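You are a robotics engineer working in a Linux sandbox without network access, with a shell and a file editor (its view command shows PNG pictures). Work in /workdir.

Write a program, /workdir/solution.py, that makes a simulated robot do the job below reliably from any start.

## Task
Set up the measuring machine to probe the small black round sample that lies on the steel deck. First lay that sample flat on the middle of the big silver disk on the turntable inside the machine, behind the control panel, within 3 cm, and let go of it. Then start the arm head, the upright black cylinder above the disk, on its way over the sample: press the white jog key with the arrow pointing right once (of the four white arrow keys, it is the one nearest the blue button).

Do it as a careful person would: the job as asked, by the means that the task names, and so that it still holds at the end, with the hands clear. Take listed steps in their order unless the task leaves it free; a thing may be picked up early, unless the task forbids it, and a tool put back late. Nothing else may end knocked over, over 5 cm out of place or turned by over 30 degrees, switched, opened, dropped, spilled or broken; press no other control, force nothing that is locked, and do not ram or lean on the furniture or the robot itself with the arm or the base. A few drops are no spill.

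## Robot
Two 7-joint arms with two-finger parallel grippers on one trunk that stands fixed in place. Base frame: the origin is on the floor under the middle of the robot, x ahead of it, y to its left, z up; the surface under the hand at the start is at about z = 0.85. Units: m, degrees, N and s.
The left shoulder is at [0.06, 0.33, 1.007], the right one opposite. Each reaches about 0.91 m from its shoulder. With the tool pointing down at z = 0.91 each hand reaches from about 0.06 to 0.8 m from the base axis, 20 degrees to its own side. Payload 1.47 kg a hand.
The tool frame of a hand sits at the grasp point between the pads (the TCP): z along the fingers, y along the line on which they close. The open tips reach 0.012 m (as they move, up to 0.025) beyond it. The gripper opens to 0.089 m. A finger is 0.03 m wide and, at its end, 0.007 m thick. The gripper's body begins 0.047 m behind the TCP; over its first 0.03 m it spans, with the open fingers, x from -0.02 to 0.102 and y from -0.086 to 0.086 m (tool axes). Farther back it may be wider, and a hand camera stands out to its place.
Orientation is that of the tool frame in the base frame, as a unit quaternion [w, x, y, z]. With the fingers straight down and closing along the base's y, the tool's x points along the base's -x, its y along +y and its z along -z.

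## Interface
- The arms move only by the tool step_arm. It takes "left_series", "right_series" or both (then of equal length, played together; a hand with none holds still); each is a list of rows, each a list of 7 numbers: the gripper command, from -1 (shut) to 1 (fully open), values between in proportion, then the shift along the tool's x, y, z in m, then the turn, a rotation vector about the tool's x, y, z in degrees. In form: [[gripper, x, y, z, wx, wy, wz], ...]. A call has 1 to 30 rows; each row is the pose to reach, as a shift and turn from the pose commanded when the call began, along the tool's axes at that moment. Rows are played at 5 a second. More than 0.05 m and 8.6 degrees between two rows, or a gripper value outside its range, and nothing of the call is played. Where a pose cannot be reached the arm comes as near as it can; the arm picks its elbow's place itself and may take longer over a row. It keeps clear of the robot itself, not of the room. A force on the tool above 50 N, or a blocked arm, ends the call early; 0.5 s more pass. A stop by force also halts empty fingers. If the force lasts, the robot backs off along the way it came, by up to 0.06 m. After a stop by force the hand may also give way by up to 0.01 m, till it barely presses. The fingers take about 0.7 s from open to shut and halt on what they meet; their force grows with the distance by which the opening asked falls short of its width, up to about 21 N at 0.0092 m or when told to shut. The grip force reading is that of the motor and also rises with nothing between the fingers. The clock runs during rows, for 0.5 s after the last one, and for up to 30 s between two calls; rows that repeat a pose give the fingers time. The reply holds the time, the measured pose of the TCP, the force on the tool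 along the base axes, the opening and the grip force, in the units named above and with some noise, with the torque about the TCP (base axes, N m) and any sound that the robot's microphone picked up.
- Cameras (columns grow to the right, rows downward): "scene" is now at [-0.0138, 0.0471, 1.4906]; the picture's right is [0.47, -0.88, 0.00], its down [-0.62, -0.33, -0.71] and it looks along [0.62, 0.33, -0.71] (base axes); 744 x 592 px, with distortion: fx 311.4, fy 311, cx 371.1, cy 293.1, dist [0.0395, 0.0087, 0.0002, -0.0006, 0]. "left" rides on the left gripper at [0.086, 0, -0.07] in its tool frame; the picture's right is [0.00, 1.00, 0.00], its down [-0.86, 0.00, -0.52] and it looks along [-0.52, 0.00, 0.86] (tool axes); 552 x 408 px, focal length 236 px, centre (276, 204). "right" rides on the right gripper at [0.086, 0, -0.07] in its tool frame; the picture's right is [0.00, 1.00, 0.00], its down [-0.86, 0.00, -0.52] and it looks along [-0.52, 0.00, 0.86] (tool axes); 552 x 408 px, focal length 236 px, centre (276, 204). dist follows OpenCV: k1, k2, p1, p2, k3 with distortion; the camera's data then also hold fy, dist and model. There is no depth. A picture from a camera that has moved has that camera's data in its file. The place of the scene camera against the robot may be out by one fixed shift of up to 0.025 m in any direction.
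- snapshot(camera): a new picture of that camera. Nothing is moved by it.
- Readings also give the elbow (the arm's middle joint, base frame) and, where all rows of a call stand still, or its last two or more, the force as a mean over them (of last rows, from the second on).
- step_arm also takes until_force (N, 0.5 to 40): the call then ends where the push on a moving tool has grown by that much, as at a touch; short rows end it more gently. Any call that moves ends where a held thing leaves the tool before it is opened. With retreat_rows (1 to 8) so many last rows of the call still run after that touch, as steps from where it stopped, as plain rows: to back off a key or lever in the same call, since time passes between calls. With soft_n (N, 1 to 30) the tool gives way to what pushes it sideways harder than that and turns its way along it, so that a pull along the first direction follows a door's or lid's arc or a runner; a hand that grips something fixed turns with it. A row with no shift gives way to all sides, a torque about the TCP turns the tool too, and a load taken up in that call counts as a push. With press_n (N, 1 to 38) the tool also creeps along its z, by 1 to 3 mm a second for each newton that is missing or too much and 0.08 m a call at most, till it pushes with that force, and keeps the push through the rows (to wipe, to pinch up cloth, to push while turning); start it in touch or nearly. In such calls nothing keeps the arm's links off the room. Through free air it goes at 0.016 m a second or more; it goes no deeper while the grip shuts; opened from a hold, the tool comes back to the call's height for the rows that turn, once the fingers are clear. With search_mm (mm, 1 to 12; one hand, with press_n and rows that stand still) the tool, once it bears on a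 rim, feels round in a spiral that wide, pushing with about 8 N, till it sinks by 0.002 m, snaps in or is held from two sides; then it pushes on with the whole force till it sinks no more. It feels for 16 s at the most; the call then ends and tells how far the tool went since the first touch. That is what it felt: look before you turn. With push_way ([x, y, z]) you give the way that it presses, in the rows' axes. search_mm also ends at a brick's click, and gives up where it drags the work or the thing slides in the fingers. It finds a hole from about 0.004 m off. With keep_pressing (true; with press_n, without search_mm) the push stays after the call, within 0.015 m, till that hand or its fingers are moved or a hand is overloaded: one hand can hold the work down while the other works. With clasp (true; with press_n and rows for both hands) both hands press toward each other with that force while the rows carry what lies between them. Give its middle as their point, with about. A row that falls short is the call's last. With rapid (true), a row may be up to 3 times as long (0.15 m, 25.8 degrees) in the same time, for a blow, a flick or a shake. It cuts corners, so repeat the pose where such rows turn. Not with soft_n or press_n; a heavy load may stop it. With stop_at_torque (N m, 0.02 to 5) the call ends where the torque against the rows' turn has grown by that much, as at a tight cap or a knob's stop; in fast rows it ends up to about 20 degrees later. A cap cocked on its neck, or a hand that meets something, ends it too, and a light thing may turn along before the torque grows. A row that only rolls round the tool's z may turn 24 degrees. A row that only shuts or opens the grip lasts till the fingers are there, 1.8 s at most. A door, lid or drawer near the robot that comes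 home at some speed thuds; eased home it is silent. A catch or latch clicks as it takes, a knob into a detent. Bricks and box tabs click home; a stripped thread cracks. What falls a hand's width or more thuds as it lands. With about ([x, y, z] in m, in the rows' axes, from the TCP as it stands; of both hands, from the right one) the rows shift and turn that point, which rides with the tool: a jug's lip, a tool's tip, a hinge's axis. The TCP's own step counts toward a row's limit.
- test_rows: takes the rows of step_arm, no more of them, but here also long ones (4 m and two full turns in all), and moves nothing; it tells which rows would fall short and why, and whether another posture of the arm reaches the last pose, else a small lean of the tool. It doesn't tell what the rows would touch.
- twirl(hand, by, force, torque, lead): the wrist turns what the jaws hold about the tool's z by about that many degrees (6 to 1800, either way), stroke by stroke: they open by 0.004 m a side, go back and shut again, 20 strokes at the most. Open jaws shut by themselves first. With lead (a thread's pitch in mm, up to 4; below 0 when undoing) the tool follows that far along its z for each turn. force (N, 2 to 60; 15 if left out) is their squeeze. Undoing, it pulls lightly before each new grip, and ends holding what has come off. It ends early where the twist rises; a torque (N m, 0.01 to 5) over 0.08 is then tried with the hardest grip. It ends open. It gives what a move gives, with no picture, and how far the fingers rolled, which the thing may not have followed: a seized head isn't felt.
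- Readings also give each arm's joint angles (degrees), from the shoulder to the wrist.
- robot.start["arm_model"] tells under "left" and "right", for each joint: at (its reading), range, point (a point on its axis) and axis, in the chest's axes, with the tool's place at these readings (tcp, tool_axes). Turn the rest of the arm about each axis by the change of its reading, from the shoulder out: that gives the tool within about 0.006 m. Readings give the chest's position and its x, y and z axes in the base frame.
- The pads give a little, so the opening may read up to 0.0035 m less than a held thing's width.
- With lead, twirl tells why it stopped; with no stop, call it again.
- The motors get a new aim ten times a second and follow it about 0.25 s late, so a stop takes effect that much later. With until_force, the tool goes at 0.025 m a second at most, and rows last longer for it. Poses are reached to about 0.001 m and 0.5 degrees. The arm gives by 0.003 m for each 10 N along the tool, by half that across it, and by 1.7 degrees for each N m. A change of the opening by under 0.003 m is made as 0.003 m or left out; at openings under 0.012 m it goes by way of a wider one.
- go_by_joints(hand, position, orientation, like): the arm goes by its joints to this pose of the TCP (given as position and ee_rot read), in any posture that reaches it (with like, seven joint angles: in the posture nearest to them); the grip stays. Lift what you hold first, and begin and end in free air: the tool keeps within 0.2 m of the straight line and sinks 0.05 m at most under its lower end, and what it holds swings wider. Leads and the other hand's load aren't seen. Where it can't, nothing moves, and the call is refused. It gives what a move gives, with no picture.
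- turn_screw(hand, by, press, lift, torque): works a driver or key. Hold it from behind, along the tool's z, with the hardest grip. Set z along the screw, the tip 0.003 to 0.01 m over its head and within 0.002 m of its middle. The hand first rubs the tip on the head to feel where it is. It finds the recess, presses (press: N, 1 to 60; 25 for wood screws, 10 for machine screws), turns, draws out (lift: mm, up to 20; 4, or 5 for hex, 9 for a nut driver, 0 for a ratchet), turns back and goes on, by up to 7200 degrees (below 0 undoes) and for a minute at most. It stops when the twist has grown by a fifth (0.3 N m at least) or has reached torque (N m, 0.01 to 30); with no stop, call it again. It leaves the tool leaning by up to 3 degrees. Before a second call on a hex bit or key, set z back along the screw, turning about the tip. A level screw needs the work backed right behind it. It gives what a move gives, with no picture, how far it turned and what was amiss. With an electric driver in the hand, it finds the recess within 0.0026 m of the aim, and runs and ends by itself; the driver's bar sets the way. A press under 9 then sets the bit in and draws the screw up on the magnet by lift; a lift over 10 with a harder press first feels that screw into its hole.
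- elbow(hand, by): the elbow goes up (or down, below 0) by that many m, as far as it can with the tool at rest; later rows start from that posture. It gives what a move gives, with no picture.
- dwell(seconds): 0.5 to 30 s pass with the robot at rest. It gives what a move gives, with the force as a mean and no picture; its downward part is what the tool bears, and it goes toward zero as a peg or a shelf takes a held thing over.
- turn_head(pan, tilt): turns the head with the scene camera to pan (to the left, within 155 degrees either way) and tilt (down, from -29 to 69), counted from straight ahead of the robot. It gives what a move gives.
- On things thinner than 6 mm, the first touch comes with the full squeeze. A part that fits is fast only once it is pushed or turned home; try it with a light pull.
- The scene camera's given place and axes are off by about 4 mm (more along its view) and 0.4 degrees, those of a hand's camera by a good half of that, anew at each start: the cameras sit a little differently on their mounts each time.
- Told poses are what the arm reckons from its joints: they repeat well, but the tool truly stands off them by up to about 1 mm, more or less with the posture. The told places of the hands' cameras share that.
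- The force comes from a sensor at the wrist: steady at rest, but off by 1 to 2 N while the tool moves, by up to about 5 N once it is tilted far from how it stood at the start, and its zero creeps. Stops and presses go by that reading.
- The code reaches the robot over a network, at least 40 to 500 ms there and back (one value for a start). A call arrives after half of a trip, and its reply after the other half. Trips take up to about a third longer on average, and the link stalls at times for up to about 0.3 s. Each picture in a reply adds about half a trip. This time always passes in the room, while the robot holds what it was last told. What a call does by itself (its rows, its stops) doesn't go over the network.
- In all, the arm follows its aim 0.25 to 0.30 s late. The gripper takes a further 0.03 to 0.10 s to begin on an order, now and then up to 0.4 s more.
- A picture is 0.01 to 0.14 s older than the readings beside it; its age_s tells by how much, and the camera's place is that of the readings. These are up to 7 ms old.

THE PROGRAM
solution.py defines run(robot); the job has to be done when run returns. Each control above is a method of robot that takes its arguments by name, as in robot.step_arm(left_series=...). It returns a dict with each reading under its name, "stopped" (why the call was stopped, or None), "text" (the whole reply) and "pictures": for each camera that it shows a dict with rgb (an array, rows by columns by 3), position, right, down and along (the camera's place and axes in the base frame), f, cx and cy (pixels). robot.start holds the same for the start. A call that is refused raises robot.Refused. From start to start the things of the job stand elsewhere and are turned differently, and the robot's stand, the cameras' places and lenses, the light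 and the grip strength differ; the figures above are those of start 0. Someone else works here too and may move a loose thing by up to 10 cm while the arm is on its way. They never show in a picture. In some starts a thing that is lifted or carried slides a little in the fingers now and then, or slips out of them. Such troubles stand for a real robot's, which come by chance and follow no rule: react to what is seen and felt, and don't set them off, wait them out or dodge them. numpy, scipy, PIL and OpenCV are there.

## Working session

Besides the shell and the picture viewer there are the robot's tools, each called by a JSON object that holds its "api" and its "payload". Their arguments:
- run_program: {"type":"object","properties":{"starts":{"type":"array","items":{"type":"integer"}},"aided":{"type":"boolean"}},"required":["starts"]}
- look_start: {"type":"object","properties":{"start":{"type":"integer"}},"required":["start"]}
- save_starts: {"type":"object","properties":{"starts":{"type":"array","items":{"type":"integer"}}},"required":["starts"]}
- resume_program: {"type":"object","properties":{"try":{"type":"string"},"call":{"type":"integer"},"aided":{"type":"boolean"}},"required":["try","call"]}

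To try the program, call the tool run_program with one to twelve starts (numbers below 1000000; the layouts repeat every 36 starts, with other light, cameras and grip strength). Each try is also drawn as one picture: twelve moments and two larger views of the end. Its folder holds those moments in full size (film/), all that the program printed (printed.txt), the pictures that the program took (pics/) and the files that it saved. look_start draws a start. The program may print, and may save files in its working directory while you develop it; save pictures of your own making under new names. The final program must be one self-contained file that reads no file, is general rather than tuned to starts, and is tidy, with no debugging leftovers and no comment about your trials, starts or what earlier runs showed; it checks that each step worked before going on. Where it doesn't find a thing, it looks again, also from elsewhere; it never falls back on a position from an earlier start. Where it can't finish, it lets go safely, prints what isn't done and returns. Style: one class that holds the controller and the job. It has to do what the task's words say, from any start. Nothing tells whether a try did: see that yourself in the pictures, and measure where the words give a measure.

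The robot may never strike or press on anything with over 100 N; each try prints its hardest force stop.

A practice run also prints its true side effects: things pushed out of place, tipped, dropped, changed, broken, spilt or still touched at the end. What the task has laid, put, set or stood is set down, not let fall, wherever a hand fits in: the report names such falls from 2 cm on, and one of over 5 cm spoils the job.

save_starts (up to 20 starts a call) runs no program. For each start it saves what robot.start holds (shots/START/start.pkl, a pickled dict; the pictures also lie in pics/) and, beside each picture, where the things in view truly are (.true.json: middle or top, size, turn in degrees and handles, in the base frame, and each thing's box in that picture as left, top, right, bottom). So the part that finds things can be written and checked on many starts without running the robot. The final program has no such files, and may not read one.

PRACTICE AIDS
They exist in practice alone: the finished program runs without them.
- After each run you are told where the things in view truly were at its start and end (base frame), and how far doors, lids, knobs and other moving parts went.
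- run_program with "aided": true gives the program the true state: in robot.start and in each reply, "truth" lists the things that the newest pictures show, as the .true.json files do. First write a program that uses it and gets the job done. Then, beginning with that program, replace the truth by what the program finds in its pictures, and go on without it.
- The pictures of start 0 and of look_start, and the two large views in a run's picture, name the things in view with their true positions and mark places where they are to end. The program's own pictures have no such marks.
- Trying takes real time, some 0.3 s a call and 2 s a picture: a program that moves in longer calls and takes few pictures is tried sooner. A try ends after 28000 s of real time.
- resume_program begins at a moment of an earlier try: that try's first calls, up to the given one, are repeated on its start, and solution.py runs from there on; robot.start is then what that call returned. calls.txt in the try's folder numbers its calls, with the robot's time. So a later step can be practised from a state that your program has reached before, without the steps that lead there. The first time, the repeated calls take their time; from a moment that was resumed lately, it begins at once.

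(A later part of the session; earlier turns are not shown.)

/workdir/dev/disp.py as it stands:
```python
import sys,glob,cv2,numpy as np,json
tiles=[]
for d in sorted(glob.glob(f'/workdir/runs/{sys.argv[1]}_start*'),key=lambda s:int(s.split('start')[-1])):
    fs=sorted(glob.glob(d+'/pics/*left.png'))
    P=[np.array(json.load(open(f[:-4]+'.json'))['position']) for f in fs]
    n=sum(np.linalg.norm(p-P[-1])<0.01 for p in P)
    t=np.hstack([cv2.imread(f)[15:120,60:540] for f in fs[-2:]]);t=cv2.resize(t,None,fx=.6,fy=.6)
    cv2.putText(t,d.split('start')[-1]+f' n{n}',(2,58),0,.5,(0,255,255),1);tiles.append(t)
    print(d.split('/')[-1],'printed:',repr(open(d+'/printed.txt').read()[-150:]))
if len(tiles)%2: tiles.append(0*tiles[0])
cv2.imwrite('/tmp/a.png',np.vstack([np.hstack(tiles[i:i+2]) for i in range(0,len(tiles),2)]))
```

{"api": "run_program", "payload": {"starts": [1043,2718,31415,47011,58203,123457,260081,390625,512345,777001,864209,999331]}}

```text
start 1043: the program ran to its end; ended at 124 s after 66 calls; force stops 0; side effects: none; picture: runs/023_start1043/film.png
truly, at the start (base frame, m): graphite sample middle [0.341, 0.117, 0.857], turned -125.0 degrees; middle of the circular disk top [0.9, 0.182, 0.998], turned -90.0 degrees; jog right key middle [0.472, 0.178, 0.885], slid to -0.0 (shut 0.0, open 0.002); emergency stop middle [0.547, -0.028, 0.905], slid to -0.0 (shut 0.0, open 0.006); scan key middle [0.468, -0.035, 0.885], slid to -0.0 (shut 0.0, open 0.002); spray bottle trigger middle [0.54, -0.353, 1.075], turned to -0.0 degrees (shut 0.0, open 20.0); measure key middle [0.468, 0.015, 0.885], slid to -0.0 (shut 0.0, open 0.002); steel sample middle [0.539, -0.158, 0.858], turned -90.0 degrees; alumina sample middle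 [0.477, -0.189, 0.859], turned -90.0 degrees; zero key middle [0.468, 0.065, 0.885], slid to -0.0 (shut 0.0, open 0.002); brass sample middle [0.539, -0.22, 0.859], turned -90.0 degrees; sample tray middle [0.508, -0.22, 0.854], turned -90.0 degrees; speed dial middle [0.487, 0.312, 0.89], turned to 60.0 degrees (shut 0.0, open 120.0); home key middle [0.468, 0.115, 0.885], slid to -0.0 (shut 0.0, open 0.002); jog left key middle [0.472, 0.25, 0.885], slid to -0.0 (shut 0.0, open 0.002); jog down key middle [0.454, 0.214, 0.885], slid to -0.0 (shut 0.0, open 0.002)
truly, at the end (base frame, m): graphite sample middle [0.902, 0.181, 1.005], turned -82.0 degrees; middle of the circular disk top [0.9, 0.182, 0.998], turned -90.0 degrees; jog right key middle [0.472, 0.178, 0.885], slid to -0.0 (shut 0.0, open 0.002); jog down key middle [0.454, 0.214, 0.885], slid to -0.0 (shut 0.0, open 0.002); jog left key middle [0.472, 0.25, 0.885], slid to -0.0 (shut 0.0, open 0.002); jog up key middle [0.493, 0.214, 0.885], slid to -0.0 (shut 0.0, open 0.002); speed dial middle [0.487, 0.312, 0.89], turned to 60.0 degrees (shut 0.0, open 120.0); home key middle [0.468, 0.115, 0.885], slid to -0.0 (shut 0.0, open 0.002); zero key middle [0.468, 0.065, 0.885], slid to -0.0 (shut 0.0, open 0.002); spray bottle trigger middle [0.54, -0.353, 1.075], turned to -0.0 degrees (shut 0.0, open 20.0); axis dial middle [0.487, 0.408, 0.89], turned to 0.0 degrees (shut 0.0, open 120.0); measure key middle [0.468, 0.015, 0.885], slid to -0.0 (shut 0.0, open 0.002); mains switch middle [0.557, 0.405, 0.89], turned to 90.0 degrees (shut 0.0, open 90.0); scan key middle [0.468, -0.035, 0.885], slid to -0.0 (shut 0.0, open 0.002); emergency stop middle [0.547, -0.028, 0.905], slid to -0.0 (shut 0.0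, open 0.006); front disk clamp middle [0.738, 0.189, 1.002], turned to 0.0 degrees (shut 0.0, open 90.0)
truly, parts that move: jog right key slides from 0 (shut) to 2 (open) mm: -0 at the start, -0 to -0 on the way, -0 at the end; emergency stop slides from 0 (shut) to 6 (open) mm: -0 at the start, -0 to -0 on the way, -0 at the end; scan key slides from 0 (shut) to 2 (open) mm: -0 at the start, -0 to -0 on the way, -0 at the end; spray bottle trigger turns from 0 (shut) to 20 (open) degrees: -0 at the start, -0 to -0 on the way, -0 at the end; measure key slides from 0 (shut) to 2 (open) mm: -0 at the start, -0 to -0 on the way, -0 at the end; zero key slides from 0 (shut) to 2 (open) mm: -0 at the start, -0 to -0 on the way, -0 at the end; speed dial turns from 0 (shut) to 120 (open) degrees: 60 at the start, 60 to 60 on the way, 60 at the end; home key slides from 0 (shut) to 2 (open) mm: -0 at the start, -0 to -0 on the way, -0 at the end

start 2718: the program ran to its end; ended at 93 s after 53 calls; force stops 0; side effects: none; picture: runs/023_start2718/film.png
truly, at the start (base frame, m): graphite sample middle [0.413, 0.137, 0.857], turned 92.0 degrees; middle of the circular disk top [0.9, 0.182, 0.998], turned -90.0 degrees; jog right key middle [0.472, 0.178, 0.885], slid to -0.0 (shut 0.0, open 0.002); jog down key middle [0.454, 0.214, 0.885], slid to -0.0 (shut 0.0, open 0.002); scan key middle [0.468, -0.035, 0.885], slid to -0.0 (shut 0.0, open 0.002); jog left key middle [0.472, 0.25, 0.885], slid to -0.0 (shut 0.0, open 0.002); measure key middle [0.468, 0.015, 0.885], slid to -0.0 (shut 0.0, open 0.002); emergency stop middle [0.547, -0.028, 0.905], slid to -0.0 (shut 0.0, open 0.006); jog up key middle [0.493, 0.214, 0.885],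 slid to -0.0 (shut 0.0, open 0.002); zero key middle [0.468, 0.065, 0.885], slid to -0.0 (shut 0.0, open 0.002); speed dial middle [0.487, 0.312, 0.89], turned to 60.0 degrees (shut 0.0, open 120.0); home key middle [0.468, 0.115, 0.885], slid to -0.0 (shut 0.0, open 0.002); axis dial middle [0.487, 0.408, 0.89], turned to 0.0 degrees (shut 0.0, open 120.0); spray bottle trigger middle [0.54, -0.353, 1.075], turned to -0.0 degrees (shut 0.0, open 20.0); alumina sample middle [0.477, -0.189, 0.859], turned -90.0 degrees; steel sample middle [0.539, -0.158, 0.858], turned -90.0 degrees
truly, at the end (base frame, m): graphite sample middle [0.901, 0.18, 1.005], turned 131.0 degrees; middle of the circular disk top [0.9, 0.182, 0.998], turned -90.0 degrees; jog right key middle [0.472, 0.178, 0.885], slid to -0.0 (shut 0.0, open 0.002); jog down key middle [0.454, 0.214, 0.885], slid to -0.0 (shut 0.0, open 0.002); jog left key middle [0.472, 0.25, 0.885], slid to -0.0 (shut 0.0, open 0.002); jog up key middle [0.493, 0.214, 0.885], slid to -0.0 (shut 0.0, open 0.002); home key middle [0.468, 0.115, 0.885], slid to -0.0 (shut 0.0, open 0.002); speed dial middle [0.487, 0.312, 0.89], turned to 60.0 degrees (shut 0.0, open 120.0); zero key middle [0.468, 0.065, 0.885], slid to -0.0 (shut 0.0, open 0.002); spray bottle trigger middle [0.54, -0.353, 1.075], turned to -0.0 degrees (shut 0.0, open 20.0); axis dial middle [0.487, 0.408, 0.89], turned to 0.0 degrees (shut 0.0, open 120.0); measure key middle [0.468, 0.015, 0.885], slid to -0.0 (shut 0.0, open 0.002); mains switch middle [0.557, 0.405, 0.89], turned to 90.0 degrees (shut 0.0, open 90.0); scan key middle [0.468, -0.035, 0.885], slid to -0.0 (shut 0.0, open 0.002); emergency stop middle [0.547, -0.028, 0.905], slid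 to -0.0 (shut 0.0, open 0.006); front disk clamp middle [0.738, 0.189, 1.002], turned to 0.0 degrees (shut 0.0, open 90.0)
truly, parts that move: jog right key slides from 0 (shut) to 2 (open) mm: -0 at the start, -0 to -0 on the way, -0 at the end; jog down key slides from 0 (shut) to 2 (open) mm: -0 at the start, -0 to -0 on the way, -0 at the end; scan key slides from 0 (shut) to 2 (open) mm: -0 at the start, -0 to -0 on the way, -0 at the end; jog left key slides from 0 (shut) to 2 (open) mm: -0 at the start, -0 to -0 on the way, -0 at the end; measure key slides from 0 (shut) to 2 (open) mm: -0 at the start, -0 to -0 on the way, -0 at the end; emergency stop slides from 0 (shut) to 6 (open) mm: -0 at the start, -0 to -0 on the way, -0 at the end; jog up key slides from 0 (shut) to 2 (open) mm: -0 at the start, -0 to -0 on the way, -0 at the end; zero key slides from 0 (shut) to 2 (open) mm: -0 at the start, -0 to -0 on the way, -0 at the end

start 31415: the program ran to its end; ended at 117 s after 65 calls; force stops 0; side effects: none; picture: runs/023_start31415/film.png
truly, at the start (base frame, m): graphite sample middle [0.357, 0.104, 0.857], turned 103.0 degrees; middle of the circular disk top [0.9, 0.182, 0.998], turned -90.0 degrees; jog right key middle [0.472, 0.178, 0.885], slid to -0.0 (shut 0.0, open 0.002); jog down key middle [0.454, 0.214, 0.885], slid to -0.0 (shut 0.0, open 0.002); jog left key middle [0.472, 0.25, 0.885], slid to -0.0 (shut 0.0, open 0.002); speed dial middle [0.487, 0.312, 0.89], turned to 60.0 degrees (shut 0.0, open 120.0); jog up key middle [0.493, 0.214, 0.885], slid to -0.0 (shut 0.0, open 0.002); home key middle [0.468, 0.115, 0.885], slid to -0.0 (shut 0.0, open 0.002); zero key middle [0.468, 0.065,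 0.885], slid to -0.0 (shut 0.0, open 0.002); axis dial middle [0.487, 0.408, 0.89], turned to 0.0 degrees (shut 0.0, open 120.0); measure key middle [0.468, 0.015, 0.885], slid to -0.0 (shut 0.0, open 0.002); scan key middle [0.468, -0.035, 0.885], slid to -0.0 (shut 0.0, open 0.002); emergency stop middle [0.547, -0.028, 0.905], slid to -0.0 (shut 0.0, open 0.006); mains switch middle [0.557, 0.405, 0.89], turned to 90.0 degrees (shut 0.0, open 90.0); spray bottle trigger middle [0.54, -0.353, 1.075], turned to -0.0 degrees (shut 0.0, open 20.0); alumina sample middle [0.477, -0.189, 0.859], turned -90.0 degrees
truly, at the end (base frame, m): graphite sample middle [0.903, 0.181, 1.005], turned 141.0 degrees; middle of the circular disk top [0.9, 0.182, 0.998], turned -90.0 degrees; jog right key middle [0.472, 0.178, 0.885], slid to -0.0 (shut 0.0, open 0.002); jog down key middle [0.454, 0.214, 0.885], slid to -0.0 (shut 0.0, open 0.002); jog left key middle [0.472, 0.25, 0.885], slid to -0.0 (shut 0.0, open 0.002); jog up key middle [0.493, 0.214, 0.885], slid to -0.0 (shut 0.0, open 0.002); speed dial middle [0.487, 0.312, 0.89], turned to 60.0 degrees (shut 0.0, open 120.0); home key middle [0.468, 0.115, 0.885], slid to -0.0 (shut 0.0, open 0.002); zero key middle [0.468, 0.065, 0.885], slid to -0.0 (shut 0.0, open 0.002); spray bottle trigger middle [0.54, -0.353, 1.075], turned to -0.0 degrees (shut 0.0, open 20.0); axis dial middle [0.487, 0.408, 0.89], turned to 0.0 degrees (shut 0.0, open 120.0); measure key middle [0.468, 0.015, 0.885], slid to -0.0 (shut 0.0, open 0.002); mains switch middle [0.557, 0.405, 0.89], turned to 90.0 degrees (shut 0.0, open 90.0); scan key middle [0.468, -0.035, 0.885], slid to -0.0 (shut 0.0, open 0.002); emergency stop middle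 [0.547, -0.028, 0.905], slid to -0.0 (shut 0.0, open 0.006); front disk clamp middle [0.738, 0.189, 1.002], turned to 0.0 degrees (shut 0.0, open 90.0)
truly, parts that move: jog right key slides from 0 (shut) to 2 (open) mm: -0 at the start, -0 to -0 on the way, -0 at the end; jog down key slides from 0 (shut) to 2 (open) mm: -0 at the start, -0 to -0 on the way, -0 at the end; jog left key slides from 0 (shut) to 2 (open) mm: -0 at the start, -0 to -0 on the way, -0 at the end; speed dial turns from 0 (shut) to 120 (open) degrees: 60 at the start, 60 to 60 on the way, 60 at the end; jog up key slides from 0 (shut) to 2 (open) mm: -0 at the start, -0 to -0 on the way, -0 at the end; home key slides from 0 (shut) to 2 (open) mm: -0 at the start, -0 to -0 on the way, -0 at the end; zero key slides from 0 (shut) to 2 (open) mm: -0 at the start, -0 to -0 on the way, -0 at the end; axis dial turns from 0 (shut) to 120 (open) degrees: 0 at the start, 0 to 0 on the way, 0 at the end

start 47011: the program ran to its end; ended at 125 s after 85 calls; force stops 0; side effects: none; picture: runs/023_start47011/film.png
truly, at the start (base frame, m): graphite sample middle [0.363, 0.153, 0.857], turned 148.0 degrees; middle of the circular disk top [0.9, 0.232, 0.998], turned -90.0 degrees; jog right key middle [0.472, 0.228, 0.885], slid to -0.0 (shut 0.0, open 0.002); jog left key middle [0.472, 0.3, 0.885], slid to -0.0 (shut 0.0, open 0.002); speed dial middle [0.487, 0.362, 0.89], turned to 60.0 degrees (shut 0.0, open 120.0); jog down key middle [0.454, 0.264, 0.885], slid to -0.0 (shut 0.0, open 0.002); jog up key middle [0.493, 0.264, 0.885], slid to -0.0 (shut 0.0, open 0.002); axis dial middle [0.487, 0.458, 0.89], turned to 0.0 degrees (shut 0.0, open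 120.0); home key middle [0.468, 0.165, 0.885], slid to -0.0 (shut 0.0, open 0.002); scan key middle [0.468, 0.015, 0.885], slid to -0.0 (shut 0.0, open 0.002); mains switch middle [0.557, 0.455, 0.89], turned to 90.0 degrees (shut 0.0, open 90.0); measure key middle [0.468, 0.065, 0.885], slid to -0.0 (shut 0.0, open 0.002); zero key middle [0.468, 0.115, 0.885], slid to -0.0 (shut 0.0, open 0.002); emergency stop middle [0.547, 0.022, 0.905], slid to -0.0 (shut 0.0, open 0.006); alumina sample middle [0.477, -0.139, 0.859], turned -90.0 degrees; spray bottle trigger middle [0.54, -0.303, 1.075], turned to -0.0 degrees (shut 0.0, open 20.0)
truly, at the end (base frame, m): graphite sample middle [0.902, 0.231, 1.005], turned -161.0 degrees; middle of the circular disk top [0.9, 0.232, 0.998], turned -90.0 degrees; jog right key middle [0.472, 0.228, 0.885], slid to -0.0 (shut 0.0, open 0.002); jog down key middle [0.454, 0.264, 0.885], slid to -0.0 (shut 0.0, open 0.002); home key middle [0.468, 0.165, 0.885], slid to -0.0 (shut 0.0, open 0.002); jog left key middle [0.472, 0.3, 0.885], slid to -0.0 (shut 0.0, open 0.002); jog up key middle [0.493, 0.264, 0.885], slid to -0.0 (shut 0.0, open 0.002); zero key middle [0.468, 0.115, 0.885], slid to -0.0 (shut 0.0, open 0.002); speed dial middle [0.487, 0.362, 0.89], turned to 60.0 degrees (shut 0.0, open 120.0); measure key middle [0.468, 0.065, 0.885], slid to -0.0 (shut 0.0, open 0.002); spray bottle trigger middle [0.54, -0.303, 1.075], turned to -0.0 degrees (shut 0.0, open 20.0); scan key middle [0.468, 0.015, 0.885], slid to -0.0 (shut 0.0, open 0.002); emergency stop middle [0.547, 0.022, 0.905], slid to -0.0 (shut 0.0, open 0.006); axis dial middle [0.487, 0.458, 0.89], turned to 0.0 degrees (shut 0.0, open 120.0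); mains switch middle [0.557, 0.455, 0.89], turned to 90.0 degrees (shut 0.0, open 90.0); front disk clamp middle [0.738, 0.239, 1.002], turned to 0.0 degrees (shut 0.0, open 90.0)
truly, parts that move: jog right key slides from 0 (shut) to 2 (open) mm: -0 at the start, -0 to -0 on the way, -0 at the end; jog left key slides from 0 (shut) to 2 (open) mm: -0 at the start, -0 to -0 on the way, -0 at the end; speed dial turns from 0 (shut) to 120 (open) degrees: 60 at the start, 60 to 60 on the way, 60 at the end; jog down key slides from 0 (shut) to 2 (open) mm: -0 at the start, -0 to -0 on the way, -0 at the end; jog up key slides from 0 (shut) to 2 (open) mm: -0 at the start, -0 to -0 on the way, -0 at the end; axis dial turns from 0 (shut) to 120 (open) degrees: 0 at the start, 0 to 0 on the way, 0 at the end; home key slides from 0 (shut) to 2 (open) mm: -0 at the start, -0 to -0 on the way, -0 at the end; scan key slides from 0 (shut) to 2 (open) mm: -0 at the start, -0 to -0 on the way, -0 at the end

start 58203: the program ran to its end; ended at 77 s after 54 calls; force stops 0; side effects: none; picture: runs/023_start58203/film.png
truly, at the start (base frame, m): graphite sample middle [0.346, 0.132, 0.857], turned 177.0 degrees; middle of the circular disk top [0.9, 0.182, 0.998], turned -90.0 degrees; jog right key middle [0.472, 0.178, 0.885], slid to -0.0 (shut 0.0, open 0.002); measure key middle [0.468, 0.015, 0.885], slid to -0.0 (shut 0.0, open 0.002); scan key middle [0.468, -0.035, 0.885], slid to -0.0 (shut 0.0, open 0.002); zero key middle [0.468, 0.065, 0.885], slid to -0.0 (shut 0.0, open 0.002); emergency stop middle [0.547, -0.028, 0.905], slid to -0.0 (shut 0.0, open 0.006); home key middle [0.468, 0.115, 0.885], slid to -0.0 (shut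 0.0, open 0.002); speed dial middle [0.487, 0.312, 0.89], turned to 60.0 degrees (shut 0.0, open 120.0); jog left key middle [0.472, 0.25, 0.885], slid to -0.0 (shut 0.0, open 0.002); jog down key middle [0.454, 0.214, 0.885], slid to -0.0 (shut 0.0, open 0.002); axis dial middle [0.487, 0.408, 0.89], turned to 0.0 degrees (shut 0.0, open 120.0); jog up key middle [0.493, 0.214, 0.885], slid to -0.0 (shut 0.0, open 0.002); alumina sample middle [0.477, -0.189, 0.859], turned -90.0 degrees; mains switch middle [0.557, 0.405, 0.89], turned to 90.0 degrees (shut 0.0, open 90.0); steel sample middle [0.539, -0.158, 0.858], turned -90.0 degrees
truly, at the end (base frame, m): graphite sample middle [0.903, 0.18, 1.005], turned -143.0 degrees; middle of the circular disk top [0.9, 0.182, 0.998], turned -90.0 degrees; jog right key middle [0.472, 0.178, 0.885], slid to -0.0 (shut 0.0, open 0.002); jog down key middle [0.454, 0.214, 0.885], slid to -0.0 (shut 0.0, open 0.002); jog left key middle [0.472, 0.25, 0.885], slid to -0.0 (shut 0.0, open 0.002); jog up key middle [0.493, 0.214, 0.885], slid to -0.0 (shut 0.0, open 0.002); speed dial middle [0.487, 0.312, 0.89], turned to 60.0 degrees (shut 0.0, open 120.0); home key middle [0.468, 0.115, 0.885], slid to -0.0 (shut 0.0, open 0.002); zero key middle [0.468, 0.065, 0.885], slid to -0.0 (shut 0.0, open 0.002); spray bottle trigger middle [0.54, -0.353, 1.075], turned to -0.0 degrees (shut 0.0, open 20.0); axis dial middle [0.487, 0.408, 0.89], turned to 0.0 degrees (shut 0.0, open 120.0); measure key middle [0.468, 0.015, 0.885], slid to -0.0 (shut 0.0, open 0.002); mains switch middle [0.557, 0.405, 0.89], turned to 90.0 degrees (shut 0.0, open 90.0); scan key middle [0.468, -0.035, 0.885], slid to -0.0 (shut 0.0, open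 0.002); emergency stop middle [0.547, -0.028, 0.905], slid to -0.0 (shut 0.0, open 0.006); front disk clamp middle [0.738, 0.189, 1.002], turned to 0.0 degrees (shut 0.0, open 90.0)
truly, parts that move: jog right key slides from 0 (shut) to 2 (open) mm: -0 at the start, -0 to -0 on the way, -0 at the end; measure key slides from 0 (shut) to 2 (open) mm: -0 at the start, -0 to -0 on the way, -0 at the end; scan key slides from 0 (shut) to 2 (open) mm: -0 at the start, -0 to -0 on the way, -0 at the end; zero key slides from 0 (shut) to 2 (open) mm: -0 at the start, -0 to -0 on the way, -0 at the end; emergency stop slides from 0 (shut) to 6 (open) mm: -0 at the start, -0 to -0 on the way, -0 at the end; home key slides from 0 (shut) to 2 (open) mm: -0 at the start, -0 to -0 on the way, -0 at the end; speed dial turns from 0 (shut) to 120 (open) degrees: 60 at the start, 60 to 60 on the way, 60 at the end; jog left key slides from 0 (shut) to 2 (open) mm: -0 at the start, -0 to -0 on the way, -0 at the end

start 123457: the program ran to its end; ended at 150 s after 107 calls; force stops 0; side effects: none; picture: runs/023_start123457/film.png
truly, at the start (base frame, m): graphite sample middle [0.351, 0.143, 0.857], turned -163.0 degrees; middle of the circular disk top [0.9, 0.182, 0.998], turned -90.0 degrees; jog right key middle [0.472, 0.178, 0.885], slid to -0.0 (shut 0.0, open 0.002); scan key middle [0.468, -0.035, 0.885], slid to -0.0 (shut 0.0, open 0.002); measure key middle [0.468, 0.015, 0.885], slid to -0.0 (shut 0.0, open 0.002); zero key middle [0.468, 0.065, 0.885], slid to -0.0 (shut 0.0, open 0.002); emergency stop middle [0.547, -0.028, 0.905], slid to -0.0 (shut 0.0, open 0.006); home key middle [0.468, 0.115, 0.885], slid to -0.0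 (shut 0.0, open 0.002); jog down key middle [0.454, 0.214, 0.885], slid to -0.0 (shut 0.0, open 0.002); jog left key middle [0.472, 0.25, 0.885], slid to -0.0 (shut 0.0, open 0.002); speed dial middle [0.487, 0.312, 0.89], turned to 60.0 degrees (shut 0.0, open 120.0); jog up key middle [0.493, 0.214, 0.885], slid to -0.0 (shut 0.0, open 0.002); alumina sample middle [0.477, -0.189, 0.859], turned -90.0 degrees; steel sample middle [0.539, -0.158, 0.858], turned -90.0 degrees; axis dial middle [0.487, 0.408, 0.89], turned to 0.0 degrees (shut 0.0, open 120.0); spray bottle trigger middle [0.54, -0.353, 1.075], turned to -0.0 degrees (shut 0.0, open 20.0)
truly, at the end (base frame, m): graphite sample middle [0.9, 0.185, 1.005], turned 17.0 degrees; middle of the circular disk top [0.9, 0.182, 0.998], turned -90.0 degrees; jog right key middle [0.472, 0.178, 0.885], slid to -0.0 (shut 0.0, open 0.002); jog down key middle [0.454, 0.214, 0.885], slid to -0.0 (shut 0.0, open 0.002); jog left key middle [0.472, 0.25, 0.885], slid to -0.0 (shut 0.0, open 0.002); jog up key middle [0.493, 0.214, 0.885], slid to -0.0 (shut 0.0, open 0.002); home key middle [0.468, 0.115, 0.885], slid to -0.0 (shut 0.0, open 0.002); speed dial middle [0.487, 0.312, 0.89], turned to 60.0 degrees (shut 0.0, open 120.0); zero key middle [0.468, 0.065, 0.885], slid to -0.0 (shut 0.0, open 0.002); spray bottle trigger middle [0.54, -0.353, 1.075], turned to -0.0 degrees (shut 0.0, open 20.0); axis dial middle [0.487, 0.408, 0.89], turned to 0.0 degrees (shut 0.0, open 120.0); measure key middle [0.468, 0.015, 0.885], slid to -0.0 (shut 0.0, open 0.002); mains switch middle [0.557, 0.405, 0.89], turned to 90.0 degrees (shut 0.0, open 90.0); scan key middle [0.468, -0.035, 0.885], slid to -0.0 (shut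 0.0, open 0.002); emergency stop middle [0.547, -0.028, 0.905], slid to -0.0 (shut 0.0, open 0.006); front disk clamp middle [0.738, 0.189, 1.002], turned to 0.0 degrees (shut 0.0, open 90.0)
truly, parts that move: jog right key slides from 0 (shut) to 2 (open) mm: -0 at the start, -0 to -0 on the way, -0 at the end; scan key slides from 0 (shut) to 2 (open) mm: -0 at the start, -0 to -0 on the way, -0 at the end; measure key slides from 0 (shut) to 2 (open) mm: -0 at the start, -0 to -0 on the way, -0 at the end; zero key slides from 0 (shut) to 2 (open) mm: -0 at the start, -0 to -0 on the way, -0 at the end; emergency stop slides from 0 (shut) to 6 (open) mm: -0 at the start, -0 to -0 on the way, -0 at the end; home key slides from 0 (shut) to 2 (open) mm: -0 at the start, -0 to -0 on the way, -0 at the end; jog down key slides from 0 (shut) to 2 (open) mm: -0 at the start, -0 to -0 on the way, -0 at the end; jog left key slides from 0 (shut) to 2 (open) mm: -0 at the start, -0 to -0 on the way, -0 at the end

start 260081: the program ran to its end; ended at 116 s after 82 calls; force stops 0; side effects: none; picture: runs/023_start260081/film.png
truly, at the start (base frame, m): graphite sample middle [0.382, 0.076, 0.857], turned -167.0 degrees; middle of the circular disk top [0.9, 0.182, 0.998], turned -90.0 degrees; jog right key middle [0.472, 0.178, 0.885], slid to -0.0 (shut 0.0, open 0.002); speed dial middle [0.487, 0.312, 0.89], turned to 60.0 degrees (shut 0.0, open 120.0); axis dial middle [0.487, 0.408, 0.89], turned to 0.0 degrees (shut 0.0, open 120.0); scan key middle [0.468, -0.035, 0.885], slid to -0.0 (shut 0.0, open 0.002); jog left key middle [0.472, 0.25, 0.885], slid to -0.0 (shut 0.0, open 0.002); measure key middle [0.468, 0.015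, 0.885], slid to -0.0 (shut 0.0, open 0.002); jog down key middle [0.454, 0.214, 0.885], slid to -0.0 (shut 0.0, open 0.002); spray bottle trigger middle [0.54, -0.353, 1.075], turned to -0.0 degrees (shut 0.0, open 20.0); mains switch middle [0.557, 0.405, 0.89], turned to 90.0 degrees (shut 0.0, open 90.0); jog up key middle [0.493, 0.214, 0.885], slid to -0.0 (shut 0.0, open 0.002); zero key middle [0.468, 0.065, 0.885], slid to -0.0 (shut 0.0, open 0.002); emergency stop middle [0.547, -0.028, 0.905], slid to -0.0 (shut 0.0, open 0.006); home key middle [0.468, 0.115, 0.885], slid to -0.0 (shut 0.0, open 0.002); alumina sample middle [0.477, -0.189, 0.859], turned -90.0 degrees
truly, at the end (base frame, m): graphite sample middle [0.901, 0.182, 1.005], turned -121.0 degrees; middle of the circular disk top [0.9, 0.182, 0.998], turned -90.0 degrees; jog right key middle [0.472, 0.178, 0.885], slid to -0.0 (shut 0.0, open 0.002); jog down key middle [0.454, 0.214, 0.885], slid to -0.0 (shut 0.0, open 0.002); jog left key middle [0.472, 0.25, 0.885], slid to -0.0 (shut 0.0, open 0.002); jog up key middle [0.493, 0.214, 0.885], slid to -0.0 (shut 0.0, open 0.002); speed dial middle [0.487, 0.312, 0.89], turned to 60.0 degrees (shut 0.0, open 120.0); home key middle [0.468, 0.115, 0.885], slid to -0.0 (shut 0.0, open 0.002); zero key middle [0.468, 0.065, 0.885], slid to -0.0 (shut 0.0, open 0.002); spray bottle trigger middle [0.54, -0.353, 1.075], turned to -0.0 degrees (shut 0.0, open 20.0); axis dial middle [0.487, 0.408, 0.89], turned to 0.0 degrees (shut 0.0, open 120.0); measure key middle [0.468, 0.015, 0.885], slid to -0.0 (shut 0.0, open 0.002); mains switch middle [0.557, 0.405, 0.89], turned to 90.0 degrees (shut 0.0, open 90.0); scan key middle [0.468,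 -0.035, 0.885], slid to -0.0 (shut 0.0, open 0.002); emergency stop middle [0.547, -0.028, 0.905], slid to -0.0 (shut 0.0, open 0.006); front disk clamp middle [0.738, 0.189, 1.002], turned to 0.0 degrees (shut 0.0, open 90.0)
truly, parts that move: jog right key slides from 0 (shut) to 2 (open) mm: -0 at the start, -0 to -0 on the way, -0 at the end; speed dial turns from 0 (shut) to 120 (open) degrees: 60 at the start, 60 to 60 on the way, 60 at the end; axis dial turns from 0 (shut) to 120 (open) degrees: 0 at the start, 0 to 0 on the way, 0 at the end; scan key slides from 0 (shut) to 2 (open) mm: -0 at the start, -0 to -0 on the way, -0 at the end; jog left key slides from 0 (shut) to 2 (open) mm: -0 at the start, -0 to -0 on the way, -0 at the end; measure key slides from 0 (shut) to 2 (open) mm: -0 at the start, -0 to -0 on the way, -0 at the end; jog down key slides from 0 (shut) to 2 (open) mm: -0 at the start, -0 to -0 on the way, -0 at the end; spray bottle trigger turns from 0 (shut) to 20 (open) degrees: -0 at the start, -0 to -0 on the way, -0 at the end

start 390625: the program ran to its end; ended at 108 s after 58 calls; force stops 0; side effects: none; picture: runs/023_start390625/film.png
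truly, at the start (base frame, m): graphite sample middle [0.339, 0.099, 0.857], turned 157.0 degrees; middle of the circular disk top [0.9, 0.182, 0.998], turned -90.0 degrees; jog right key middle [0.472, 0.178, 0.885], slid to -0.0 (shut 0.0, open 0.002); jog down key middle [0.454, 0.214, 0.885], slid to -0.0 (shut 0.0, open 0.002); jog left key middle [0.472, 0.25, 0.885], slid to -0.0 (shut 0.0, open 0.002); jog up key middle [0.493, 0.214, 0.885], slid to -0.0 (shut 0.0, open 0.002); speed dial middle [0.487, 0.312, 0.89], turned to 60.0 degrees (shut 0.0, open 120.0); home key middle [0.468, 0.115, 0.885], slid to -0.0 (shut 0.0, open 0.002); scan key middle [0.468, -0.035, 0.885], slid to -0.0 (shut 0.0, open 0.002); measure key middle [0.468, 0.015, 0.885], slid to -0.0 (shut 0.0, open 0.002); zero key middle [0.468, 0.065, 0.885], slid to -0.0 (shut 0.0, open 0.002); emergency stop middle [0.547, -0.028, 0.905], slid to -0.0 (shut 0.0, open 0.006); axis dial middle [0.487, 0.408, 0.89], turned to 0.0 degrees (shut 0.0, open 120.0); mains switch middle [0.557, 0.405, 0.89], turned to 90.0 degrees (shut 0.0, open 90.0); spray bottle trigger middle [0.54, -0.353, 1.075], turned to -0.0 degrees (shut 0.0, open 20.0); alumina sample middle [0.477, -0.189, 0.859], turned -90.0 degrees
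truly, at the end (base frame, m): graphite sample middle [0.899, 0.183, 1.005], turned -160.0 degrees; middle of the circular disk top [0.9, 0.182, 0.998], turned -90.0 degrees; jog right key middle [0.472, 0.178, 0.885], slid to -0.0 (shut 0.0, open 0.002); jog down key middle [0.454, 0.214, 0.885], slid to -0.0 (shut 0.0, open 0.002); jog left key middle [0.472, 0.25, 0.885], slid to -0.0 (shut 0.0, open 0.002); jog up key middle [0.493, 0.214, 0.885], slid to -0.0 (shut 0.0, open 0.002); speed dial middle [0.487, 0.312, 0.89], turned to 60.0 degrees (shut 0.0, open 120.0); home key middle [0.468, 0.115, 0.885], slid to -0.0 (shut 0.0, open 0.002); zero key middle [0.468, 0.065, 0.885], slid to -0.0 (shut 0.0, open 0.002); spray bottle trigger middle [0.54, -0.353, 1.075], turned to -0.0 degrees (shut 0.0, open 20.0); axis dial middle [0.487, 0.408, 0.89], turned to 0.0 degrees (shut 0.0, open 120.0); measure key middle [0.468, 0.015, 0.885], slid to -0.0 (shut 0.0, open 0.002); mains switch middle [0.557, 0.405, 0.89], turned to 90.0 degrees (shut 0.0, open 90.0); scan key middle [0.468, -0.035, 0.885], slid to -0.0 (shut 0.0, open 0.002); emergency stop middle [0.547, -0.028, 0.905], slid to -0.0 (shut 0.0, open 0.006); front disk clamp middle [0.738, 0.189, 1.002], turned to 0.0 degrees (shut 0.0, open 90.0)
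truly, parts that move: jog right key slides from 0 (shut) to 2 (open) mm: -0 at the start, -0 to -0 on the way, -0 at the end; jog down key slides from 0 (shut) to 2 (open) mm: -0 at the start, -0 to -0 on the way, -0 at the end; jog left key slides from 0 (shut) to 2 (open) mm: -0 at the start, -0 to -0 on the way, -0 at the end; jog up key slides from 0 (shut) to 2 (open) mm: -0 at the start, -0 to -0 on the way, -0 at the end; speed dial turns from 0 (shut) to 120 (open) degrees: 60 at the start, 60 to 60 on the way, 60 at the end; home key slides from 0 (shut) to 2 (open) mm: -0 at the start, -0 to -0 on the way, -0 at the end; scan key slides from 0 (shut) to 2 (open) mm: -0 at the start, -0 to -0 on the way, -0 at the end; measure key slides from 0 (shut) to 2 (open) mm: -0 at the start, -0 to -0 on the way, -0 at the end

start 512345: the program ran to its end; ended at 149 s after 96 calls; force stops 0; side effects: none; picture: runs/023_start512345/film.png
truly, at the start (base frame, m): graphite sample middle [0.407, 0.148, 0.857], turned -70.0 degrees; middle of the circular disk top [0.9, 0.232, 0.998], turned -90.0 degrees; jog right key middle [0.472, 0.228, 0.885], slid to -0.0 (shut 0.0, open 0.002); scan key middle [0.468, 0.015, 0.885], slid to -0.0 (shut 0.0, open 0.002); measure key middle [0.468, 0.065, 0.885], slid to -0.0 (shut 0.0, open 0.002); jog down key middle [0.454, 0.264, 0.885], slid to -0.0 (shut 0.0, open 0.002); zero key middle [0.468, 0.115, 0.885], slid to -0.0 (shut 0.0, open 0.002); jog left key middle [0.472, 0.3, 0.885], slid to -0.0 (shut 0.0, open 0.002); home key middle [0.468, 0.165, 0.885], slid to -0.0 (shut 0.0, open 0.002); jog up key middle [0.493, 0.264, 0.885], slid to -0.0 (shut 0.0, open 0.002); emergency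 stop middle [0.547, 0.022, 0.905], slid to -0.0 (shut 0.0, open 0.006); speed dial middle [0.487, 0.362, 0.89], turned to 60.0 degrees (shut 0.0, open 120.0); alumina sample middle [0.477, -0.139, 0.859], turned -90.0 degrees; spray bottle trigger middle [0.54, -0.303, 1.075], turned to -0.0 degrees (shut 0.0, open 20.0); steel sample middle [0.539, -0.108, 0.858], turned -90.0 degrees; axis dial middle [0.487, 0.458, 0.89], turned to 0.0 degrees (shut 0.0, open 120.0)
truly, at the end (base frame, m): graphite sample middle [0.9, 0.231, 1.005], turned -17.0 degrees; middle of the circular disk top [0.9, 0.232, 0.998], turned -90.0 degrees; jog right key middle [0.472, 0.228, 0.885], slid to -0.0 (shut 0.0, open 0.002); jog down key middle [0.454, 0.264, 0.885], slid to -0.0 (shut 0.0, open 0.002); home key middle [0.468, 0.165, 0.885], slid to -0.0 (shut 0.0, open 0.002); jog left key middle [0.472, 0.3, 0.885], slid to -0.0 (shut 0.0, open 0.002); jog up key middle [0.493, 0.264, 0.885], slid to -0.0 (shut 0.0, open 0.002); zero key middle [0.468, 0.115, 0.885], slid to -0.0 (shut 0.0, open 0.002); speed dial middle [0.487, 0.362, 0.89], turned to 60.0 degrees (shut 0.0, open 120.0); measure key middle [0.468, 0.065, 0.885], slid to -0.0 (shut 0.0, open 0.002); spray bottle trigger middle [0.54, -0.303, 1.075], turned to -0.0 degrees (shut 0.0, open 20.0); scan key middle [0.468, 0.015, 0.885], slid to -0.0 (shut 0.0, open 0.002); emergency stop middle [0.547, 0.022, 0.905], slid to -0.0 (shut 0.0, open 0.006); axis dial middle [0.487, 0.458, 0.89], turned to 0.0 degrees (shut 0.0, open 120.0); mains switch middle [0.557, 0.455, 0.89], turned to 90.0 degrees (shut 0.0, open 90.0); front disk clamp middle [0.738, 0.239, 1.002], turned to 0.0 degrees (shut 0.0, open 90.0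)
truly, parts that move: jog right key slides from 0 (shut) to 2 (open) mm: -0 at the start, -0 to -0 on the way, -0 at the end; scan key slides from 0 (shut) to 2 (open) mm: -0 at the start, -0 to -0 on the way, -0 at the end; measure key slides from 0 (shut) to 2 (open) mm: -0 at the start, -0 to -0 on the way, -0 at the end; jog down key slides from 0 (shut) to 2 (open) mm: -0 at the start, -0 to -0 on the way, -0 at the end; zero key slides from 0 (shut) to 2 (open) mm: -0 at the start, -0 to -0 on the way, -0 at the end; jog left key slides from 0 (shut) to 2 (open) mm: -0 at the start, -0 to -0 on the way, -0 at the end; home key slides from 0 (shut) to 2 (open) mm: -0 at the start, -0 to -0 on the way, -0 at the end; jog up key slides from 0 (shut) to 2 (open) mm: -0 at the start, -0 to -0 on the way, -0 at the end

start 777001: the program ran to its end; ended at 121 s after 83 calls; force stops 0; side effects: none; picture: runs/023_start777001/film.png
truly, at the start (base frame, m): graphite sample middle [0.351, 0.143, 0.857], turned -163.0 degrees; middle of the circular disk top [0.9, 0.182, 0.998], turned -90.0 degrees; jog right key middle [0.472, 0.178, 0.885], slid to -0.0 (shut 0.0, open 0.002); axis dial middle [0.487, 0.408, 0.89], turned to 0.0 degrees (shut 0.0, open 120.0); speed dial middle [0.487, 0.312, 0.89], turned to 60.0 degrees (shut 0.0, open 120.0); jog left key middle [0.472, 0.25, 0.885], slid to -0.0 (shut 0.0, open 0.002); mains switch middle [0.557, 0.405, 0.89], turned to 90.0 degrees (shut 0.0, open 90.0); jog down key middle [0.454, 0.214, 0.885], slid to -0.0 (shut 0.0, open 0.002); jog up key middle [0.493, 0.214, 0.885], slid to -0.0 (shut 0.0, open 0.002); scan key middle [0.468, -0.035, 0.885], slid to -0.0 (shut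 0.0, open 0.002); home key middle [0.468, 0.115, 0.885], slid to -0.0 (shut 0.0, open 0.002); measure key middle [0.468, 0.015, 0.885], slid to -0.0 (shut 0.0, open 0.002); zero key middle [0.468, 0.065, 0.885], slid to -0.0 (shut 0.0, open 0.002); spray bottle trigger middle [0.54, -0.353, 1.075], turned to -0.0 degrees (shut 0.0, open 20.0); emergency stop middle [0.547, -0.028, 0.905], slid to -0.0 (shut 0.0, open 0.006); microfibre cloth middle [0.514, 0.622, 0.853], its own corners [[0.449, 0.692, 0.853], [0.446, 0.562, 0.855], [0.575, 0.554, 0.853], [0.578, 0.684, 0.853]], 100% lying open
truly, at the end (base frame, m): graphite sample middle [0.901, 0.181, 1.005], turned -126.0 degrees; middle of the circular disk top [0.9, 0.182, 0.998], turned -90.0 degrees; jog right key middle [0.472, 0.178, 0.885], slid to -0.0 (shut 0.0, open 0.002); jog down key middle [0.454, 0.214, 0.885], slid to -0.0 (shut 0.0, open 0.002); jog left key middle [0.472, 0.25, 0.885], slid to -0.0 (shut 0.0, open 0.002); jog up key middle [0.493, 0.214, 0.885], slid to -0.0 (shut 0.0, open 0.002); speed dial middle [0.487, 0.312, 0.89], turned to 60.0 degrees (shut 0.0, open 120.0); home key middle [0.468, 0.115, 0.885], slid to -0.0 (shut 0.0, open 0.002); zero key middle [0.468, 0.065, 0.885], slid to -0.0 (shut 0.0, open 0.002); spray bottle trigger middle [0.54, -0.353, 1.075], turned to -0.0 degrees (shut 0.0, open 20.0); axis dial middle [0.487, 0.408, 0.89], turned to 0.0 degrees (shut 0.0, open 120.0); measure key middle [0.468, 0.015, 0.885], slid to -0.0 (shut 0.0, open 0.002); mains switch middle [0.557, 0.405, 0.89], turned to 90.0 degrees (shut 0.0, open 90.0); scan key middle [0.468, -0.035, 0.885], slid to -0.0 (shut 0.0, open 0.002); emergency stop middle [0.547, -0.028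, 0.905], slid to -0.0 (shut 0.0, open 0.006); front disk clamp middle [0.738, 0.189, 1.002], turned to 0.0 degrees (shut 0.0, open 90.0)
truly, parts that move: jog right key slides from 0 (shut) to 2 (open) mm: -0 at the start, -0 to -0 on the way, -0 at the end; axis dial turns from 0 (shut) to 120 (open) degrees: 0 at the start, 0 to 0 on the way, 0 at the end; speed dial turns from 0 (shut) to 120 (open) degrees: 60 at the start, 60 to 60 on the way, 60 at the end; jog left key slides from 0 (shut) to 2 (open) mm: -0 at the start, -0 to -0 on the way, -0 at the end; mains switch turns from 0 (shut) to 90 (open) degrees: 90 at the start, 90 to 90 on the way, 90 at the end; jog down key slides from 0 (shut) to 2 (open) mm: -0 at the start, -0 to -0 on the way, -0 at the end; jog up key slides from 0 (shut) to 2 (open) mm: -0 at the start, -0 to -0 on the way, -0 at the end; scan key slides from 0 (shut) to 2 (open) mm: -0 at the start, -0 to -0 on the way, -0 at the end

start 864209: the program ran to its end; ended at 95 s after 55 calls; force stops 0; side effects: none; picture: runs/023_start864209/film.png
truly, at the start (base frame, m): graphite sample middle [0.407, 0.148, 0.857], turned -70.0 degrees; middle of the circular disk top [0.9, 0.232, 0.998], turned -90.0 degrees; jog right key middle [0.472, 0.228, 0.885], slid to -0.0 (shut 0.0, open 0.002); scan key middle [0.468, 0.015, 0.885], slid to -0.0 (shut 0.0, open 0.002); measure key middle [0.468, 0.065, 0.885], slid to -0.0 (shut 0.0, open 0.002); emergency stop middle [0.547, 0.022, 0.905], slid to -0.0 (shut 0.0, open 0.006); zero key middle [0.468, 0.115, 0.885], slid to -0.0 (shut 0.0, open 0.002); jog down key middle [0.454, 0.264, 0.885], slid to -0.0 (shut 0.0, open 0.002); jog left key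 middle [0.472, 0.3, 0.885], slid to -0.0 (shut 0.0, open 0.002); speed dial middle [0.487, 0.362, 0.89], turned to 60.0 degrees (shut 0.0, open 120.0); jog up key middle [0.493, 0.264, 0.885], slid to -0.0 (shut 0.0, open 0.002); alumina sample middle [0.477, -0.139, 0.859], turned -90.0 degrees; home key middle [0.468, 0.165, 0.885], slid to -0.0 (shut 0.0, open 0.002); spray bottle trigger middle [0.54, -0.303, 1.075], turned to -0.0 degrees (shut 0.0, open 20.0); axis dial middle [0.487, 0.458, 0.89], turned to 0.0 degrees (shut 0.0, open 120.0); steel sample middle [0.539, -0.108, 0.858], turned -90.0 degrees
truly, at the end (base frame, m): graphite sample middle [0.9, 0.233, 1.005], turned -28.0 degrees; middle of the circular disk top [0.9, 0.232, 0.998], turned -90.0 degrees; jog right key middle [0.472, 0.228, 0.885], slid to -0.0 (shut 0.0, open 0.002); jog down key middle [0.454, 0.264, 0.885], slid to -0.0 (shut 0.0, open 0.002); home key middle [0.468, 0.165, 0.885], slid to -0.0 (shut 0.0, open 0.002); jog left key middle [0.472, 0.3, 0.885], slid to -0.0 (shut 0.0, open 0.002); jog up key middle [0.493, 0.264, 0.885], slid to -0.0 (shut 0.0, open 0.002); zero key middle [0.468, 0.115, 0.885], slid to -0.0 (shut 0.0, open 0.002); speed dial middle [0.487, 0.362, 0.89], turned to 60.0 degrees (shut 0.0, open 120.0); measure key middle [0.468, 0.065, 0.885], slid to -0.0 (shut 0.0, open 0.002); spray bottle trigger middle [0.54, -0.303, 1.075], turned to -0.0 degrees (shut 0.0, open 20.0); scan key middle [0.468, 0.015, 0.885], slid to -0.0 (shut 0.0, open 0.002); emergency stop middle [0.547, 0.022, 0.905], slid to -0.0 (shut 0.0, open 0.006); axis dial middle [0.487, 0.458, 0.89], turned to 0.0 degrees (shut 0.0, open 120.0); mains switch middle [0.557,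 0.455, 0.89], turned to 90.0 degrees (shut 0.0, open 90.0); front disk clamp middle [0.738, 0.239, 1.002], turned to 0.0 degrees (shut 0.0, open 90.0)
truly, parts that move: jog right key slides from 0 (shut) to 2 (open) mm: -0 at the start, -0 to -0 on the way, -0 at the end; scan key slides from 0 (shut) to 2 (open) mm: -0 at the start, -0 to -0 on the way, -0 at the end; measure key slides from 0 (shut) to 2 (open) mm: -0 at the start, -0 to -0 on the way, -0 at the end; emergency stop slides from 0 (shut) to 6 (open) mm: -0 at the start, -0 to -0 on the way, -0 at the end; zero key slides from 0 (shut) to 2 (open) mm: -0 at the start, -0 to -0 on the way, -0 at the end; jog down key slides from 0 (shut) to 2 (open) mm: -0 at the start, -0 to -0 on the way, -0 at the end; jog left key slides from 0 (shut) to 2 (open) mm: -0 at the start, -0 to -0 on the way, -0 at the end; speed dial turns from 0 (shut) to 120 (open) degrees: 60 at the start, 60 to 60 on the way, 60 at the end

start 999331: the program ran to its end; ended at 86 s after 53 calls; force stops 0; side effects: none; picture: runs/023_start999331/film.png
truly, at the start (base frame, m): graphite sample middle [0.415, 0.146, 0.857], turned -9.0 degrees; middle of the circular disk top [0.9, 0.182, 0.998], turned -90.0 degrees; jog right key middle [0.472, 0.178, 0.885], slid to -0.0 (shut 0.0, open 0.002); scan key middle [0.468, -0.035, 0.885], slid to -0.0 (shut 0.0, open 0.002); measure key middle [0.468, 0.015, 0.885], slid to -0.0 (shut 0.0, open 0.002); zero key middle [0.468, 0.065, 0.885], slid to -0.0 (shut 0.0, open 0.002); home key middle [0.468, 0.115, 0.885], slid to -0.0 (shut 0.0, open 0.002); emergency stop middle [0.547, -0.028, 0.905], slid to -0.0 (shut 0.0, open 0.006); alumina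 sample middle [0.477, -0.189, 0.859], turned -90.0 degrees; jog down key middle [0.454, 0.214, 0.885], slid to -0.0 (shut 0.0, open 0.002); steel sample middle [0.539, -0.158, 0.858], turned -90.0 degrees; jog up key middle [0.493, 0.214, 0.885], slid to -0.0 (shut 0.0, open 0.002); jog left key middle [0.472, 0.25, 0.885], slid to -0.0 (shut 0.0, open 0.002); spray bottle trigger middle [0.54, -0.353, 1.075], turned to -0.0 degrees (shut 0.0, open 20.0); speed dial middle [0.487, 0.312, 0.89], turned to 60.0 degrees (shut 0.0, open 120.0); sample tray middle [0.508, -0.22, 0.854], turned -90.0 degrees
truly, at the end (base frame, m): graphite sample middle [0.901, 0.182, 1.005], turned 31.0 degrees; middle of the circular disk top [0.9, 0.182, 0.998], turned -90.0 degrees; jog right key middle [0.472, 0.178, 0.885], slid to -0.0 (shut 0.0, open 0.002); jog down key middle [0.454, 0.214, 0.885], slid to -0.0 (shut 0.0, open 0.002); jog left key middle [0.472, 0.25, 0.885], slid to -0.0 (shut 0.0, open 0.002); jog up key middle [0.493, 0.214, 0.885], slid to -0.0 (shut 0.0, open 0.002); speed dial middle [0.487, 0.312, 0.89], turned to 60.0 degrees (shut 0.0, open 120.0); home key middle [0.468, 0.115, 0.885], slid to -0.0 (shut 0.0, open 0.002); zero key middle [0.468, 0.065, 0.885], slid to -0.0 (shut 0.0, open 0.002); spray bottle trigger middle [0.54, -0.353, 1.075], turned to -0.0 degrees (shut 0.0, open 20.0); axis dial middle [0.487, 0.408, 0.89], turned to 0.0 degrees (shut 0.0, open 120.0); measure key middle [0.468, 0.015, 0.885], slid to -0.0 (shut 0.0, open 0.002); mains switch middle [0.557, 0.405, 0.89], turned to 90.0 degrees (shut 0.0, open 90.0); scan key middle [0.468, -0.035, 0.885], slid to -0.0 (shut 0.0, open 0.002); emergency stop middle [0.547,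 -0.028, 0.905], slid to -0.0 (shut 0.0, open 0.006); front disk clamp middle [0.738, 0.189, 1.002], turned to 0.0 degrees (shut 0.0, open 90.0)
truly, parts that move: jog right key slides from 0 (shut) to 2 (open) mm: -0 at the start, -0 to -0 on the way, -0 at the end; scan key slides from 0 (shut) to 2 (open) mm: -0 at the start, -0 to -0 on the way, -0 at the end; measure key slides from 0 (shut) to 2 (open) mm: -0 at the start, -0 to -0 on the way, -0 at the end; zero key slides from 0 (shut) to 2 (open) mm: -0 at the start, -0 to -0 on the way, -0 at the end; home key slides from 0 (shut) to 2 (open) mm: -0 at the start, -0 to -0 on the way, -0 at the end; emergency stop slides from 0 (shut) to 6 (open) mm: -0 at the start, -0 to -0 on the way, -0 at the end; jog down key slides from 0 (shut) to 2 (open) mm: -0 at the start, -0 to -0 on the way, -0 at the end; jog up key slides from 0 (shut) to 2 (open) mm: -0 at the start, -0 to -0 on the way, -0 at the end
```

```bash
cd /workdir && python3 dev/disp.py 023; ls; diff <(grep -v '# DEV' dev/main.py) solution.py && echo same
```

```text
023_start1043 printed: ''
023_start2718 printed: ''
023_start31415 printed: ''
023_start47011 printed: ''
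023_start58203 printed: ''
023_start123457 printed: ''
023_start260081 printed: ''
023_start390625 printed: ''
023_start512345 printed: ''
023_start777001 printed: ''
023_start864209 printed: ''
023_start999331 printed: ''
__pycache__
dev
pics
runs
shots
solution.py
start0
tab.py
same
```

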